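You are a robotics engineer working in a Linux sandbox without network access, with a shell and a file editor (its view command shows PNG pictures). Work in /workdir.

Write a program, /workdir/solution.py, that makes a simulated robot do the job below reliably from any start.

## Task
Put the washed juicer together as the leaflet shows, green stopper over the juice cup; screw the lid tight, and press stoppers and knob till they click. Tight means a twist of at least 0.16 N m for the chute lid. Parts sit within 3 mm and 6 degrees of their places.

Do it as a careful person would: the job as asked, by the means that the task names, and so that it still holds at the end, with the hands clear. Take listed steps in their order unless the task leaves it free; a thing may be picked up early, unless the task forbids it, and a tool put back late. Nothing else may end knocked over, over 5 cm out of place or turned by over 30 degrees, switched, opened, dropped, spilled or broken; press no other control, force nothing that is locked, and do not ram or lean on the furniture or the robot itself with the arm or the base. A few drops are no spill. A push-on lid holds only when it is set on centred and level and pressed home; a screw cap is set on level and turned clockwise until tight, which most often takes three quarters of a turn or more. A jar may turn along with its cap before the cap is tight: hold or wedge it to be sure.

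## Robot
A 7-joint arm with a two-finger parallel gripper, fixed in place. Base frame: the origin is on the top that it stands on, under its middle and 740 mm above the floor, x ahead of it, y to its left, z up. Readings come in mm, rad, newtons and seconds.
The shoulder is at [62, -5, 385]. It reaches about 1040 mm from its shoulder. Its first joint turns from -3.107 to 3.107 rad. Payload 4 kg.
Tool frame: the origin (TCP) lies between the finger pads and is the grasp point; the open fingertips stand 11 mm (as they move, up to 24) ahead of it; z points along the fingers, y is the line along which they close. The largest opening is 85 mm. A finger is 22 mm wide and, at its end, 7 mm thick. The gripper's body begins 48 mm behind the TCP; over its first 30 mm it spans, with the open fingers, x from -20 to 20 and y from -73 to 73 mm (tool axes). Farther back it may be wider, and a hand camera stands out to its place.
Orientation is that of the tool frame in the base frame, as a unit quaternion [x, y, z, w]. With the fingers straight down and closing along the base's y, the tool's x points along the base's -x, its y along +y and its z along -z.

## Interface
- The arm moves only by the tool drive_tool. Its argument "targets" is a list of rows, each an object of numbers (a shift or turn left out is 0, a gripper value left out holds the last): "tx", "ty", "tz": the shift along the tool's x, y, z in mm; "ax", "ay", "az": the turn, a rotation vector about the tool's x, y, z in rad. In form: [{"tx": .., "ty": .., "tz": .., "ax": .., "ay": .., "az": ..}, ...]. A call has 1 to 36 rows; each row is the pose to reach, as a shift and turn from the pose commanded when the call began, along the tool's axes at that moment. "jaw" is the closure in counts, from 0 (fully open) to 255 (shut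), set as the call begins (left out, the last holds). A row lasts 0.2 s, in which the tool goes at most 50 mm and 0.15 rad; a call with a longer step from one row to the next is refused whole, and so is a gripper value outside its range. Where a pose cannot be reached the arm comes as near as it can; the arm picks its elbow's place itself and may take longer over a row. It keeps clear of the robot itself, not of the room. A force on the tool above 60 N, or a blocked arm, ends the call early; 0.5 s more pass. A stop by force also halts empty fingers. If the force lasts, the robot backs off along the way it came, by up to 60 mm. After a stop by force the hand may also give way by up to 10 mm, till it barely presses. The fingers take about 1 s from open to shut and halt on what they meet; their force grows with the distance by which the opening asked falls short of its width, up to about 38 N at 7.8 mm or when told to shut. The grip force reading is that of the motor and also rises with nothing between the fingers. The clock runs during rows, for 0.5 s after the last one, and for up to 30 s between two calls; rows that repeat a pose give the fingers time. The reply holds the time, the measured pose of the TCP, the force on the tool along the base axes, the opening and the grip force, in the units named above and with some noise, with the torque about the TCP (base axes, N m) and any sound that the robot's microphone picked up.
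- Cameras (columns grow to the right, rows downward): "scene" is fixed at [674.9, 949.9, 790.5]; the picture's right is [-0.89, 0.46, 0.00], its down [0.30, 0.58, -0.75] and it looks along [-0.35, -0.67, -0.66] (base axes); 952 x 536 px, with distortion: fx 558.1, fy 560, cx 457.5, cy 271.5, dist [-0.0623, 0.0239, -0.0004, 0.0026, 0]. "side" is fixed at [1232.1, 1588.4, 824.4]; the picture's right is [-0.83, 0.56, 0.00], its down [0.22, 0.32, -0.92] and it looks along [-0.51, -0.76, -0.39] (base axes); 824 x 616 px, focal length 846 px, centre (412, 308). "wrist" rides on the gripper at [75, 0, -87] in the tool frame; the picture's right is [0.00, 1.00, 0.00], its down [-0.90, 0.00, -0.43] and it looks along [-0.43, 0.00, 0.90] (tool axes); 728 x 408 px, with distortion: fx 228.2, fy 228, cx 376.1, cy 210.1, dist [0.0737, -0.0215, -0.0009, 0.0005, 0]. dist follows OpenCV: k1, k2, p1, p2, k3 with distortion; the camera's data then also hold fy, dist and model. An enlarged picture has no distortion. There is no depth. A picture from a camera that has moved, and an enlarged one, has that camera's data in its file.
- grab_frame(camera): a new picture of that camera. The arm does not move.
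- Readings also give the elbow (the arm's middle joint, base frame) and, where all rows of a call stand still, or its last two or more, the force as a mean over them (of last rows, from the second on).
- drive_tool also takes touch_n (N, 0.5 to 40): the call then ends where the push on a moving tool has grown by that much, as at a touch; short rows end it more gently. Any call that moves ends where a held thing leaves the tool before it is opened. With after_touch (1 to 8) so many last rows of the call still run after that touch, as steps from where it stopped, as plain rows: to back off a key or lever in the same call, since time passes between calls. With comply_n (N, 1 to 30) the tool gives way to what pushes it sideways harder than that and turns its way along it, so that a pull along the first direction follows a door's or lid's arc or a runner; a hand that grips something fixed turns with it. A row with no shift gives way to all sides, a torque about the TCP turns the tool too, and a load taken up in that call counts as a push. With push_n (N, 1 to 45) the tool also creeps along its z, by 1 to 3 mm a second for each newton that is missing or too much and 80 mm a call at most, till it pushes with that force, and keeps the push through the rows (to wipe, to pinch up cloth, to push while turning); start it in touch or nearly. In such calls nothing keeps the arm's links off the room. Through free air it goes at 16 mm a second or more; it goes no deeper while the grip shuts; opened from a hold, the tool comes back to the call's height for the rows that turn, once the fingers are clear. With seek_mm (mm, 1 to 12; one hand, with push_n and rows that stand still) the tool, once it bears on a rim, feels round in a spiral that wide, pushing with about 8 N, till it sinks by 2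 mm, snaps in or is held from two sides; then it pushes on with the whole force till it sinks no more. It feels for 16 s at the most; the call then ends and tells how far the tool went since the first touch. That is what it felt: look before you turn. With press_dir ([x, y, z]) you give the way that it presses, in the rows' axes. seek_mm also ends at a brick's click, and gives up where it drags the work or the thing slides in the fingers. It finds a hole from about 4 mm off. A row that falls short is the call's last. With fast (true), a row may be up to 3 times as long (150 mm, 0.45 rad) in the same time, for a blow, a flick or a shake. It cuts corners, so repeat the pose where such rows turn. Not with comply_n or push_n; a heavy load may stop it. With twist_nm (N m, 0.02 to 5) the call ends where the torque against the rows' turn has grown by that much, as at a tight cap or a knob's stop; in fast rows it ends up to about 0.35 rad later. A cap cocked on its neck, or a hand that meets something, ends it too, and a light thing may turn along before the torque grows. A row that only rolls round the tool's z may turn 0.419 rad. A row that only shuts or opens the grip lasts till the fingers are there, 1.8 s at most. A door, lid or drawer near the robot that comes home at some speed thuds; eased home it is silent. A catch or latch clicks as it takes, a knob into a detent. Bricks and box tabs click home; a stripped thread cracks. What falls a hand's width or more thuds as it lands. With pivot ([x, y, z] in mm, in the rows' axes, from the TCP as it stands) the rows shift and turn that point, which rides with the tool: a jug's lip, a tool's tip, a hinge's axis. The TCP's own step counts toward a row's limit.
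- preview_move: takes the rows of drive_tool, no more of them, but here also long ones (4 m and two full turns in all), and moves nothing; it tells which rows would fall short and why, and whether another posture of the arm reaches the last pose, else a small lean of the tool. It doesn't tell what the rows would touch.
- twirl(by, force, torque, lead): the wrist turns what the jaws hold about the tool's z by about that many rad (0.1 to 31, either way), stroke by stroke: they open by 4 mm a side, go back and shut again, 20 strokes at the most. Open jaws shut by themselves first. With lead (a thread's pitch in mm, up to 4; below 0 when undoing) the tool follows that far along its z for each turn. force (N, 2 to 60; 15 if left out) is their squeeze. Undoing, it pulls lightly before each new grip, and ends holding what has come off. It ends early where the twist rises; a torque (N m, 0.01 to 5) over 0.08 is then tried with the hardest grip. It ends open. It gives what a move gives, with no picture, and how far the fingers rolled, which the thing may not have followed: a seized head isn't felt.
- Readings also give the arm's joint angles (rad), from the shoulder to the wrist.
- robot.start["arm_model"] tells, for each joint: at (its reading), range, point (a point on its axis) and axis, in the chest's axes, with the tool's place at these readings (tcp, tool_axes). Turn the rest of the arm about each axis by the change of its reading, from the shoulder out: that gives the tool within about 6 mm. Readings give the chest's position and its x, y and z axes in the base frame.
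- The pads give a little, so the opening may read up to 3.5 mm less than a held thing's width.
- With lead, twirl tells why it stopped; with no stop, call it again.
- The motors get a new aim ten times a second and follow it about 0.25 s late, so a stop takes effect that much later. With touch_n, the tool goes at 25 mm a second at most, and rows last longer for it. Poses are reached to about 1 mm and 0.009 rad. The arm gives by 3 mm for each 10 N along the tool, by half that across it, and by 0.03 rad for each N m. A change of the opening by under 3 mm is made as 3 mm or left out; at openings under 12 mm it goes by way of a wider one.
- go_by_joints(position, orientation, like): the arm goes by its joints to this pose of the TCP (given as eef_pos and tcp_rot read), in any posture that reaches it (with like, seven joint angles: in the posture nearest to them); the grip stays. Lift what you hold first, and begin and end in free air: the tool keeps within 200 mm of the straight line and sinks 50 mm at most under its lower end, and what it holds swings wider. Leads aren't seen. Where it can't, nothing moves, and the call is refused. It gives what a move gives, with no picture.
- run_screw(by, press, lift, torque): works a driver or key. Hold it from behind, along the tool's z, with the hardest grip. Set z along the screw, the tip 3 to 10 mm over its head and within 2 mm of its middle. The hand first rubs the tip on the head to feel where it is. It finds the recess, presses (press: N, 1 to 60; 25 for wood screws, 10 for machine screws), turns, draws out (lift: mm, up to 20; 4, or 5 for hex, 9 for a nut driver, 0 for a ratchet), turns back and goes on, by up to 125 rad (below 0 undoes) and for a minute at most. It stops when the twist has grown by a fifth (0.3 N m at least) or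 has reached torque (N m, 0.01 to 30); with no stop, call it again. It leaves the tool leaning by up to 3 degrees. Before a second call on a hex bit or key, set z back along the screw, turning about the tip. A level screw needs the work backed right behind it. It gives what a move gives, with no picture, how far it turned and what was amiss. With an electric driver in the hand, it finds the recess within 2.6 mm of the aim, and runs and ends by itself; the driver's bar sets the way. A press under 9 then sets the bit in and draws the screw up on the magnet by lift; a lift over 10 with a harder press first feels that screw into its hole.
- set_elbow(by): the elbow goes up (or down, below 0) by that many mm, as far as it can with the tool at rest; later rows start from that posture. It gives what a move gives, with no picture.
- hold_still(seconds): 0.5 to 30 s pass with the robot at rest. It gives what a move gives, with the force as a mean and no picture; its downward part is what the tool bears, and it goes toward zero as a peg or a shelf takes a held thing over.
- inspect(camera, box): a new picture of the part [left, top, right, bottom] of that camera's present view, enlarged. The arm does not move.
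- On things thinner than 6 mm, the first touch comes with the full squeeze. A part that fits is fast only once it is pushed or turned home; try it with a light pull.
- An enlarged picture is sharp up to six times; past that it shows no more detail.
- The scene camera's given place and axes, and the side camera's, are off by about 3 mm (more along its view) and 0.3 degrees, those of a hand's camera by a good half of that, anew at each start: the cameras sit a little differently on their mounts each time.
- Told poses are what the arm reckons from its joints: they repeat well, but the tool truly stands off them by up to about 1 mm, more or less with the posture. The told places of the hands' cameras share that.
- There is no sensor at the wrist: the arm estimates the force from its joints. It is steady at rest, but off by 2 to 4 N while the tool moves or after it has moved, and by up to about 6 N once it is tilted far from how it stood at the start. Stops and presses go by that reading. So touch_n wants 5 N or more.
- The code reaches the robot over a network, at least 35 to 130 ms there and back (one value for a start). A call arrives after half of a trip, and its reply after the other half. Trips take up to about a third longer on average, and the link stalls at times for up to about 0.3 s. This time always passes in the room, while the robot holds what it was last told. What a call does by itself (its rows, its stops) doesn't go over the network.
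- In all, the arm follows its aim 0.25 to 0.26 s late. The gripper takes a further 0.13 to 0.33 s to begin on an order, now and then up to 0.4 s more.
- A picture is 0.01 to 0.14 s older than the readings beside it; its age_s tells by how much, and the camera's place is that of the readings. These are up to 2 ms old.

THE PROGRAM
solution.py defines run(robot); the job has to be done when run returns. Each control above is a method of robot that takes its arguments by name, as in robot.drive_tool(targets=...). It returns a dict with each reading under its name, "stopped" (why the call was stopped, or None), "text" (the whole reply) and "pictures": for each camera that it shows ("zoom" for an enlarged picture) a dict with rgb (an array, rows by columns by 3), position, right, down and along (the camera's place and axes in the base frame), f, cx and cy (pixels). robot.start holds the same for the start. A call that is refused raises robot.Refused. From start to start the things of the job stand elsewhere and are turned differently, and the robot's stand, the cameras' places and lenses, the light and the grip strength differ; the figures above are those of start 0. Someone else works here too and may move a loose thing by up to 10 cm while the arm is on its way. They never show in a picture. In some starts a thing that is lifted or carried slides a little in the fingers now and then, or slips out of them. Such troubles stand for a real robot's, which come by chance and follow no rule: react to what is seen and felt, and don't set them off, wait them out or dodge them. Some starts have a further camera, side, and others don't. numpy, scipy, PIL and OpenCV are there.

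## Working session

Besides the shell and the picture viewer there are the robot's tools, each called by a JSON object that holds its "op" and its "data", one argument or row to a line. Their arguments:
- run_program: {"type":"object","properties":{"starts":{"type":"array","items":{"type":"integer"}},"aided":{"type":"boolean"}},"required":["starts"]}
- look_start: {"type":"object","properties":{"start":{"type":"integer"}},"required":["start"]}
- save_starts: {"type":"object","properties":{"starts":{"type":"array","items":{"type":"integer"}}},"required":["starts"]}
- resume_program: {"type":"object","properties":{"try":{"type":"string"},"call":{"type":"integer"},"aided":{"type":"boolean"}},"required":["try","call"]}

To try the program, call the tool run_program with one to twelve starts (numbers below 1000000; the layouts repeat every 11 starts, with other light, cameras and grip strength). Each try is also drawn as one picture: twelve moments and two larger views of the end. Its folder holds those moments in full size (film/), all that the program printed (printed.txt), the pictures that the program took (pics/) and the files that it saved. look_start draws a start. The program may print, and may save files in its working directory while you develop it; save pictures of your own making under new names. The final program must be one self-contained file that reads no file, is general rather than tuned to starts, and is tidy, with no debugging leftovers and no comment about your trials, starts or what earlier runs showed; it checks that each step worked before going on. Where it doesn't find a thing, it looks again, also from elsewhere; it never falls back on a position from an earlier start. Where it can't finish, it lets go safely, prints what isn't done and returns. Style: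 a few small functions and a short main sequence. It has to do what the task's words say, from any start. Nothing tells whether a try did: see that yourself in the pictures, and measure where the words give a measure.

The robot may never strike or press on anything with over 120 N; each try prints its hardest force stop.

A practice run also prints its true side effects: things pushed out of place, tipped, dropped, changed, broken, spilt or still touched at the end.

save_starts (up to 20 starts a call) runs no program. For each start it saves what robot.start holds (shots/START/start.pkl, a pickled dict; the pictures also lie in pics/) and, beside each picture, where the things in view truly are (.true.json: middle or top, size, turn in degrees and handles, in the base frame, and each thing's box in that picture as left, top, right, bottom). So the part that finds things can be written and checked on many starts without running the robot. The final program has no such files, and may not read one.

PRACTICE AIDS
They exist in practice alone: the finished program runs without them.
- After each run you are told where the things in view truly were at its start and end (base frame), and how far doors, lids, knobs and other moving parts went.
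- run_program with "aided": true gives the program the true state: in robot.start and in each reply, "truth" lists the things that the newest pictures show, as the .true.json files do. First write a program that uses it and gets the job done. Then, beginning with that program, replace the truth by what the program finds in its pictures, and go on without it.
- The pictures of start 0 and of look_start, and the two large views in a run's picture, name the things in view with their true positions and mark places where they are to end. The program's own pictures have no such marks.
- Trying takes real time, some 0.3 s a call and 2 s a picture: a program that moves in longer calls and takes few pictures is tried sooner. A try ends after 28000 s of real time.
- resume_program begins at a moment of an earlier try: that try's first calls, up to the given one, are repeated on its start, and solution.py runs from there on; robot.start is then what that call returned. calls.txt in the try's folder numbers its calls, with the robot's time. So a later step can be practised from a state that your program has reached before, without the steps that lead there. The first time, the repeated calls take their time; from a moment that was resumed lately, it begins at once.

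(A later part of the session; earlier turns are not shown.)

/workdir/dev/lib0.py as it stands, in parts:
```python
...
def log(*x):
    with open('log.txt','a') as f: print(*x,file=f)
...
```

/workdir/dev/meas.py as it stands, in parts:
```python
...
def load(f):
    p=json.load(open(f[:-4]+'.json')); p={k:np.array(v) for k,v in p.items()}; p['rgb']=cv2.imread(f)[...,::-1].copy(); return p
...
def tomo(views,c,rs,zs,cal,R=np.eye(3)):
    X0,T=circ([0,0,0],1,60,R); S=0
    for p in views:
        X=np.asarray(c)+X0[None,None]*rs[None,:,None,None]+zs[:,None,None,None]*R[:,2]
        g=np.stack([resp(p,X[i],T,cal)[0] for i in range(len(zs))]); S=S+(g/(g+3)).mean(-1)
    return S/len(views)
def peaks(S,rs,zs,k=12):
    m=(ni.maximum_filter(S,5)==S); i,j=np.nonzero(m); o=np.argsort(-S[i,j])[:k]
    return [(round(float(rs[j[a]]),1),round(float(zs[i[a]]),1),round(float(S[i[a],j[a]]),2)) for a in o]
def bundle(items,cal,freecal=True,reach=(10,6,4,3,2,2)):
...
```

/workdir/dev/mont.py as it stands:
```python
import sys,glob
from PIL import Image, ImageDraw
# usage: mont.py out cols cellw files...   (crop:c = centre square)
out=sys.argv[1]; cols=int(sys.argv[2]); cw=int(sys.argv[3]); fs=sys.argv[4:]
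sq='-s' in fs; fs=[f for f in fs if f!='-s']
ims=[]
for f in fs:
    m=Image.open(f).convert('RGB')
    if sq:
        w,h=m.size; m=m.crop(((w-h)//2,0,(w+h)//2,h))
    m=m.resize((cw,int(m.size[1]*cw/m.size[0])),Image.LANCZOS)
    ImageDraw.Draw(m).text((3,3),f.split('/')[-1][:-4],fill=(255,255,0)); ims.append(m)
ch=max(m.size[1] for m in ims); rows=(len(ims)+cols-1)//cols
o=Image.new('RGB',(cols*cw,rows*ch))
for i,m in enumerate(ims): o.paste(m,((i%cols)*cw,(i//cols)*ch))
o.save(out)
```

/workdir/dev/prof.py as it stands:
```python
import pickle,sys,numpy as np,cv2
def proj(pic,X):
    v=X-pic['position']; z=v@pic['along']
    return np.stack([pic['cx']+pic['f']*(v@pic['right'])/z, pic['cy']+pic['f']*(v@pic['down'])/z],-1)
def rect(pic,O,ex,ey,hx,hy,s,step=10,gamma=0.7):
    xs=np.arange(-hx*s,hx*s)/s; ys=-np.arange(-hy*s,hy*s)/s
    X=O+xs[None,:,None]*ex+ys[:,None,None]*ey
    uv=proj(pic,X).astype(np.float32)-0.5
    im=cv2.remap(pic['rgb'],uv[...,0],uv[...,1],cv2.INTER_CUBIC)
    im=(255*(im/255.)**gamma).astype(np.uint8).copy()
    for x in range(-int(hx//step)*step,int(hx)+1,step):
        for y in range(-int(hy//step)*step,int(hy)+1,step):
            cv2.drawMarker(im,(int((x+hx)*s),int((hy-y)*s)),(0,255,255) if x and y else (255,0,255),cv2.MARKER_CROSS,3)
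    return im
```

View /workdir/pics/m.png

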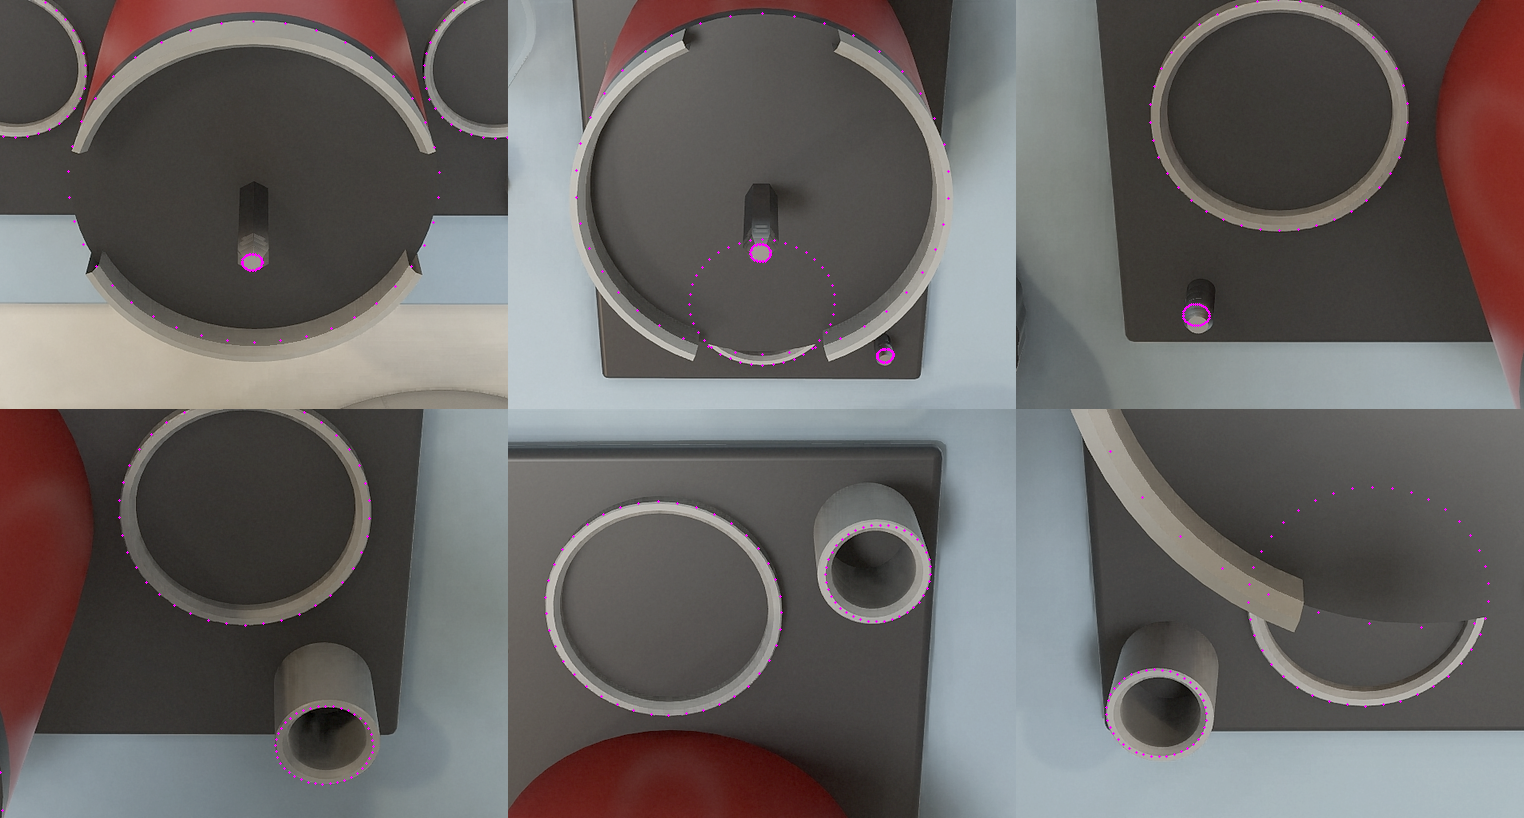

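```bash
cd /workdir; python3 - <<'E'
import sys; sys.path.insert(0,'dev')
from meas import *
np.set_printoptions(suppress=True,precision=2,linewidth=150)
B=pickle.load(open('runs/005_start0/base.pkl','rb'))+[load(f'runs/003_start0/pics/{k}_zoom.png') for k in ('029','032','034','036')]
cal=np.load('dev/cal0.npy')
top=B[:4]+[B[10]]; J=B[4:7]+B[10:12]; P=[B[7],B[8],B[9],B[10],B[12]]
cal,Q=bundle([(J,[246.5,219,36,2.6]),(P,[246.5,-25,46,14.2]),(J,[301.5,197,24,32.3]),(P,[301.5,-3,24,32.3]),(top,[301.5,97,138.2,57]),(top,[301.5,97,164,2.8])],cal,reach=(6,4,3,2,2))
print(cal[:3],cal[3:]*1e3); print(Q)
np.save('dev/cal0.npy',cal)
for nm,vs,c,rr,zr in [('top',top,Q[4],(48,63),(118,146)),('hold',P,Q[1],(8,18),(36,54)),('holdb',P,Q[1],(12,18),(15,26)),('pin',J,Q[0],(1.5,6),(15,40)),('body',B[1:],Q[4],(54,68),(10,30))]:
    rs=np.arange(*rr,.2);zs=np.arange(*zr,.2)
    S=tomo(vs,[c[0],c[1],0],rs,zs,cal); print(nm,peaks(S,rs,zs,7))
# parts
D={k:load(f'runs/004_start0/pics/{k:03d}_zoom.png') for k in (6,11,16,21,26,31,36,41,46,51,56,61,66,71,76,81,86,91,96,101)}
M=pickle.load(open('runs/006_start0/more.pkl','rb'))
dr=[D[6],D[11]]+[m[1] for m in M[6:]]+[B[13]]
def ctr(vs,c,rr,zr,k=1):
    rs=np.arange(*rr,.4);zs=np.arange(*zr,.5)
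    return max((peaks(tomo(vs,[x,y,0],rs,zs,cal),rs,zs,1)[0][::-1],x,y) for x in c[0]+np.arange(-k,k+.1,.5) for y in c[1]+np.arange(-k,k+.1,.5))
_,Q=bundle([(dr,[198,-204,67,51.5]),(dr,[198,-204,15,12])],cal,False,reach=(5,4,3,2)); print(Q); c=Q[0]
for rr,zr in (((46,54),(60,70)),((46,54),(10,20)),((9,15),(10,20))):
    rs=np.arange(*rr,.2);zs=np.arange(*zr,.2); print(peaks(tomo(dr,[c[0],c[1],0],rs,zs,cal),rs,zs,5))
d=np.array([np.cos(np.radians(-97)),np.sin(np.radians(-97))])
for sg in (1,-1):
    rs=np.arange(7.5,10,.5);zs=np.arange(36,52,1.)
    b=max((peaks(tomo(dr,[*(c[:2]+sg*d*u),0],rs,zs,cal),rs,zs,1)[0][::-1],u) for u in np.arange(74,86,1.)); print(b)
    _,q=bundle([(dr[1:],[*(c[:2]+sg*d*b[1]),b[0][1],b[0][2]])],cal,False,reach=(4,3,2)); print(q,np.linalg.norm(q[0,:2]-c[:2]))
    rs=np.arange(3,11,.2);zs=np.arange(25,52,.2); print(peaks(tomo(dr,[*q[0,:2],0],rs,zs,cal),rs,zs,7))
from prof import rect
R=np.array([[d[0],d[1],0],[-d[1],d[0],0]])
cv2.imwrite('pics/m.png',np.vstack([np.hstack([rect(dr[i],np.r_[c[:2],z],R[0],R[1],100,30,4) for i in (2,4)]) for z in (16,32,36)])[...,::-1])
E
```

```text
med res 0.25216072739482587
[ 1.79 -0.47 -0.17] [ 0.63 -2.93  1.82]
[[246.52 219.35  35.89   2.86]
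 [246.39 -24.83  47.61  13.98]
 [301.65 197.27  24.47  32.5 ]
 [301.59  -2.91  24.63  32.49]
 [301.68  97.11 138.84  57.18]
 [301.68  97.02 164.08   2.77]]
top [(52.8, 135.8, 0.76), (54.8, 139.0, 0.69), (57.2, 138.8, 0.68), (57.2, 127.6, 0.62), (52.6, 127.6, 0.61), (58.2, 131.4, 0.59), (58.4, 130.6, 0.59)]
hold [(10.6, 46.0, 0.9), (14.0, 47.6, 0.85), (12.0, 48.2, 0.82), (11.8, 43.6, 0.66), (9.8, 36.6, 0.55), (10.0, 37.4, 0.55), (13.6, 40.0, 0.55)]
holdb [(14.2, 20.4, 0.66), (13.6, 15.8, 0.52), (12.2, 24.4, 0.45), (12.2, 22.2, 0.45), (12.0, 20.2, 0.43), (17.4, 25.8, 0.39), (16.6, 20.6, 0.38)]
pin [(2.9, 35.8, 0.91), (3.9, 34.2, 0.79), (4.3, 32.6, 0.75), (4.3, 20.4, 0.71), (3.5, 28.2, 0.62), (1.7, 25.8, 0.6), (4.3, 23.4, 0.6)]
body [(60.4, 21.2, 0.19), (61.0, 27.0, 0.16), (60.8, 29.2, 0.16), (61.0, 13.0, 0.14), (58.2, 14.0, 0.14), (62.8, 29.4, 0.14), (61.6, 10.0, 0.14)]
med res 0.512333357209924
[[ 197.21 -203.76   66.3    52.09]
 [ 197.19 -203.76   13.84   12.18]]
[(52.2, 66.4, 0.69), (49.0, 66.4, 0.58), (48.6, 68.6, 0.44), (49.8, 62.6, 0.37), (49.8, 62.0, 0.37)]
[(52.4, 13.4, 0.5), (52.2, 14.8, 0.49), (49.0, 16.8, 0.48), (51.6, 15.6, 0.45), (50.4, 10.0, 0.45)]
[(12.0, 14.2, 0.68), (12.4, 15.0, 0.68)]
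((0.4, 45.0, 9.5), np.float64(81.0))
med res 0.24968926821216764
[[ 188.12 -284.38   45.68    9.54]] 81.13480483862544
[(9.6, 45.6, 0.42), (5.2, 44.6, 0.42), (6.8, 46.2, 0.4), (9.6, 34.0, 0.29), (6.8, 42.8, 0.29), (3.8, 42.6, 0.28), (3.0, 42.2, 0.28)]
((0.6, 46.0, 9.5), np.float64(81.0))
med res 0.24107855933671324
[[ 206.55 -123.14   45.74    9.52]] 81.15548605987887
[(9.6, 45.8, 0.61), (5.0, 44.8, 0.58), (6.8, 46.4, 0.55), (9.8, 34.4, 0.49), (3.4, 42.2, 0.45), (3.0, 49.6, 0.45), (10.0, 38.8, 0.45)]
```

View /workdir/pics/m.png

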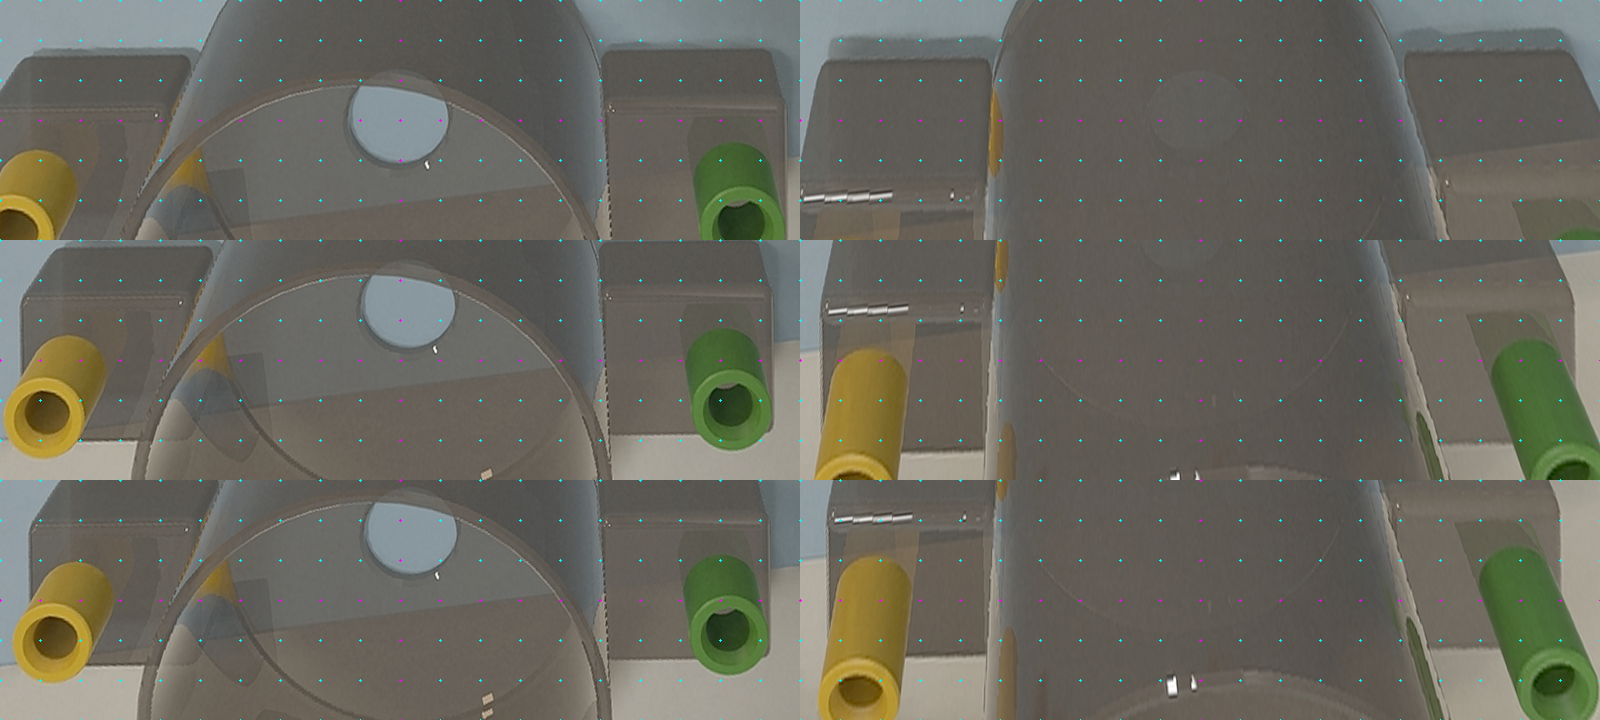

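```bash
cd /workdir; python3 - <<'E'
import sys; sys.path.insert(0,'dev')
from meas import *
from prof import rect
np.set_printoptions(suppress=True,precision=2,linewidth=150)
cal=np.load('dev/cal0.npy')
D={k:load(f'runs/004_start0/pics/{k:03d}_zoom.png') for k in (6,11,16,21,26,31,36,41,46,51,56,61,66,71,76,81,86,91,96,101)}
def radial(p,c,z,rr):
    _,q=bundle([([p],[*c,z,rr[0]])],cal,False,reach=(8,5,3,2)); q=q[0]
    # rescale along the ray to the known height
    A=np.array([p['right'],p['down'],p['along']]); e=p['position']+cal[:3]@A; s=(z-e[2])/(q[2]-e[2]); c=e+(q[:3]-e)*s
    rs=np.arange(rr[1],rr[2],.1); S=tomo([p],[c[0],c[1],0],rs,np.array([z]),cal)
    m=(ni.maximum_filter1d(S[0],5)==S[0])&(S[0]>0.3); print(np.round(c,1),round(q[3]*s,2),[(round(float(r),1),round(float(s),2)) for r,s in zip(rs[m],S[0][m])],'eye h',round(e[2]-z))
print('wiper'); radial(D[16],[412,-236],78,(46,25,50))
print('strainer'); radial(D[21],[452,-70],91,(38.5,5,42))
print('seal'); radial(D[46],[491,4],32,(11.5,3,13))
print('lid'); radial(D[61],[237,327],57,(54,10,58))
print('sieve'); radial(D[86],[525,506],42,(29.5,12,31))
print('auger'); radial(D[51],[523,290],84,(7,5,12))
_,Q=bundle([([D[66],D[71]],[218,476,52,47.5])],cal,False,reach=(5,4,3,2)); print('hopper',Q); c=Q[0]
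for rr,zr in (((40,50),(48,55)),((17,28),(8,34))):
    rs=np.arange(*rr,.2);zs=np.arange(*zr,.2); print(peaks(tomo([D[66],D[71]],[c[0],c[1],0],rs,zs,cal),rs,zs,7))
def lie(p,C,yaw,h,step=5):
    ax=np.array([np.cos(np.radians(yaw)),np.sin(np.radians(yaw)),0]); return rect(p,np.array(C,float),np.cross(ax,[0,0,1]),ax,h,h,260/h,step)[:520,:520]
cv2.imwrite('pics/m.png',np.hstack([lie(D[36],[378+1.5,-128,21],99+90,17),lie(D[26],[552+1,-45,13],96+90,17),lie(D[76],[391,594,19],-161+90,52,10)])[...,::-1])
E
```

```text
wiper
med res 0.12502167572624898
[ 411.5 -235.8   78. ] 45.05 [(28.2, 0.32), (30.0, 0.54), (31.8, 0.72), (33.4, 0.6), (38.1, 0.69), (39.7, 0.81), (41.5, 0.7), (45.1, 0.79), (46.3, 0.69)] eye h 238
strainer
med res 0.01964465689412001
[451.6 -69.9  91. ] 38.92 [(9.5, 0.78), (10.2, 0.86), (20.1, 0.33), (27.0, 0.61), (34.1, 0.74), (34.6, 0.8), (35.4, 0.57), (36.3, 0.9), (38.3, 0.91), (38.9, 0.95)] eye h 231
seal
med res 0.011451606564629369
[490.7   4.2  32. ] 11.76 [(3.7, 0.45), (5.7, 0.88), (7.3, 0.86), (10.3, 0.84), (11.8, 0.9), (12.5, 0.35), (12.9, 0.35)] eye h 261
lid
med res 0.009075854332321212
[236.7 327.   57. ] 54.42 [(16.9, 0.68), (19.9, 0.45), (20.6, 0.44), (20.9, 0.44), (22.5, 0.6), (25.1, 0.32), (26.0, 0.43), (27.2, 0.33), (44.4, 0.57), (48.8, 0.51), (54.4, 0.87), (56.0, 0.33)] eye h 281
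sieve
med res 0.10600943947272376
[524.9 505.9  42. ] 29.91 [(15.4, 0.32), (16.3, 0.84), (22.3, 0.79), (22.9, 0.78), (23.8, 0.81), (29.2, 0.81), (29.9, 0.87)] eye h 255
auger
med res 0.012845958123765207
[522.8 290.2  84. ] 7.03 [(7.0, 0.92), (9.0, 0.64), (10.3, 0.31), (11.1, 0.37), (11.9, 0.48)] eye h 235
med res 0.2355111517773114
hopper [[217.68 476.24  52.34  48.02]]
[(48.0, 52.4, 0.83), (43.4, 52.4, 0.79), (48.6, 49.0, 0.57), (44.2, 48.4, 0.53), (43.2, 54.8, 0.51), (47.4, 54.8, 0.5), (45.2, 54.4, 0.37)]
[(20.8, 30.4, 0.8), (22.6, 10.8, 0.76), (19.8, 31.2, 0.73), (21.2, 26.4, 0.68), (21.0, 13.0, 0.66), (21.2, 9.2, 0.66), (20.0, 26.0, 0.64)]
```

View /workdir/pics/m.png

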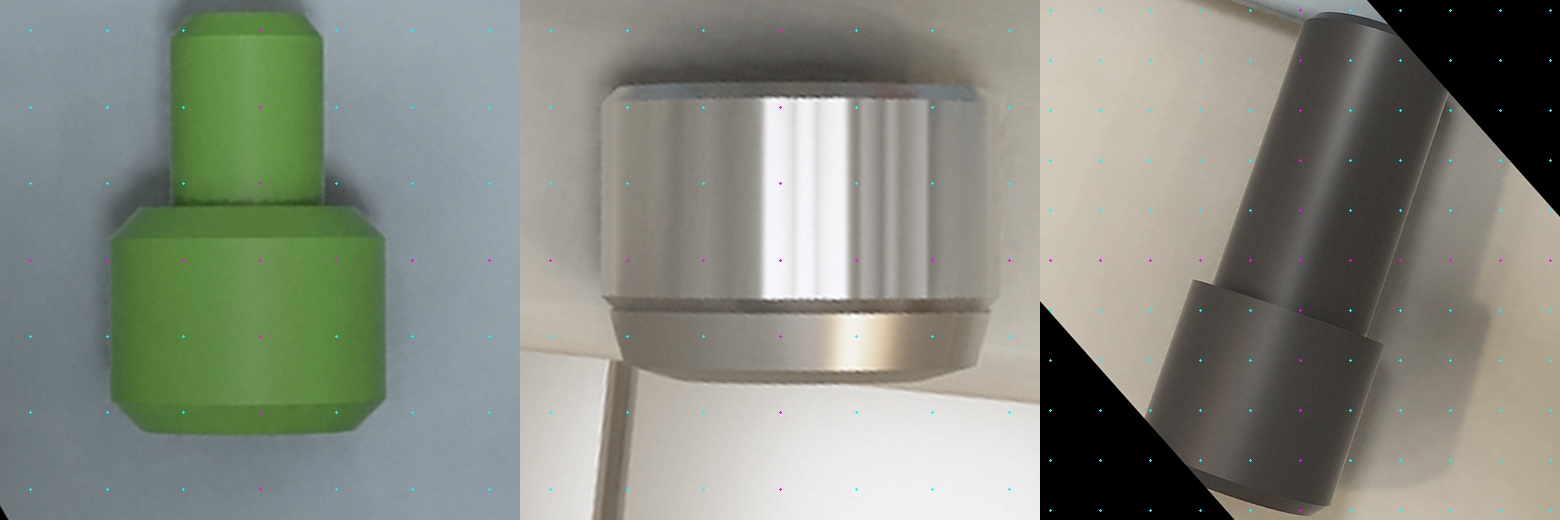

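```bash
cd /workdir
python3 - <<'E'
import sys,json,glob,pickle,numpy as np,cv2
L=[]
for s in range(11):
    d=pickle.load(open(f'shots/{s}/start.pkl','rb')); p=d['pictures']['scene']
    T={t['name']:t for f in glob.glob(f'shots/{s}/pics/*.true.json') for t in json.load(open(f))['things']}
    b=T.get('juicer motor base',{'centre':[353,-74,0],'yaw':45}); a=np.radians(b['yaw']); U=np.array([np.cos(a),np.sin(a),0]); V=np.array([-U[1],U[0],0])
    K=np.array([[p['f'],0,p['cx']],[0,p['fy'],p['cy']],[0,0,1]]); im=cv2.undistort(p['rgb'],K,p['dist'])
    def rect(z):
        us=np.arange(-750,750,3.);vs=np.arange(600,-330,-3.)
        X=np.r_[b['centre'][:2],z]+us[None,:,None]*U+vs[:,None,None]*V-p['position']; Z=X@p['along']
        return cv2.remap(im,(p['cx']+p['f']*(X@p['right'])/Z).astype('f'),(p['cy']+p['fy']*(X@p['down'])/Z).astype('f'),1)
    o=rect(12); l=np.log((o[...,2]+5.)/(o[...,0]+5.)); m=(l-np.median(np.log((im[...,2]+5.)/(im[...,0]+5.)))>0.2)&(o[...,2]>0.5*np.median(im))
    m=cv2.morphologyEx(m.astype('u1'),cv2.MORPH_OPEN,np.ones((5,5))); n,lab,st,_=cv2.connectedComponentsWithStats(m); k=1+st[1:,4].argmax()
    r=cv2.minAreaRect(np.argwhere(lab==k)[:,::-1].astype('f')); B=cv2.boxPoints(r); print(s,np.round([B[:,0].min()*3-750,B[:,0].max()*3-750,600-B[:,1].max()*3,600-B[:,1].min()*3]),round(r[2]),end=' ')
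    sh=np.array([60,0,0])-np.r_[b['centre'][:2],0]; print('shoulder',np.round([sh@U,sh@V]))
    cv2.polylines(o,[B.astype(int)],1,(255,0,255)); cv2.circle(o,(int((sh@U+750)/3),int((600-sh@V)/3)),3,(255,255,0),-1); cv2.putText(o,str(s),(5,20),0,.7,(255,255,0))
    L.append(o)
L.append(0*L[0])
cv2.imwrite('pics/m.png',np.vstack([np.hstack(L[i:i+3]) for i in range(0,12,3)])[...,::-1])
E
```

```text
0 [-456.  450. -228.  129.] 90 shoulder [-97. 242.]
1 [-447.  450. -231.  129.] 90 shoulder [-237.  252.]
2 [-471.  438. -222.  135.] 90 shoulder [-147.  242.]
3 [-460.  444. -233.  132.] 90 shoulder [-247.  292.]
4 [-432.  459. -231.  123.] 0 shoulder [-155.  260.]
5 [-456.  438. -231.  129.] 0 shoulder [-147.  292.]
6 [-457.  454. -233.  130.] 0 shoulder [-205.  310.]
7 [-466.  445. -239.  126.] 0 shoulder [-205.  310.]
8 [-453.  450. -231.  129.] 90 shoulder [-197.  392.]
9 [-457.  445. -235.  124.] 90 shoulder [-197.  292.]
10 [-442.  452. -238.  125.] 90 shoulder [-155.  260.]
```

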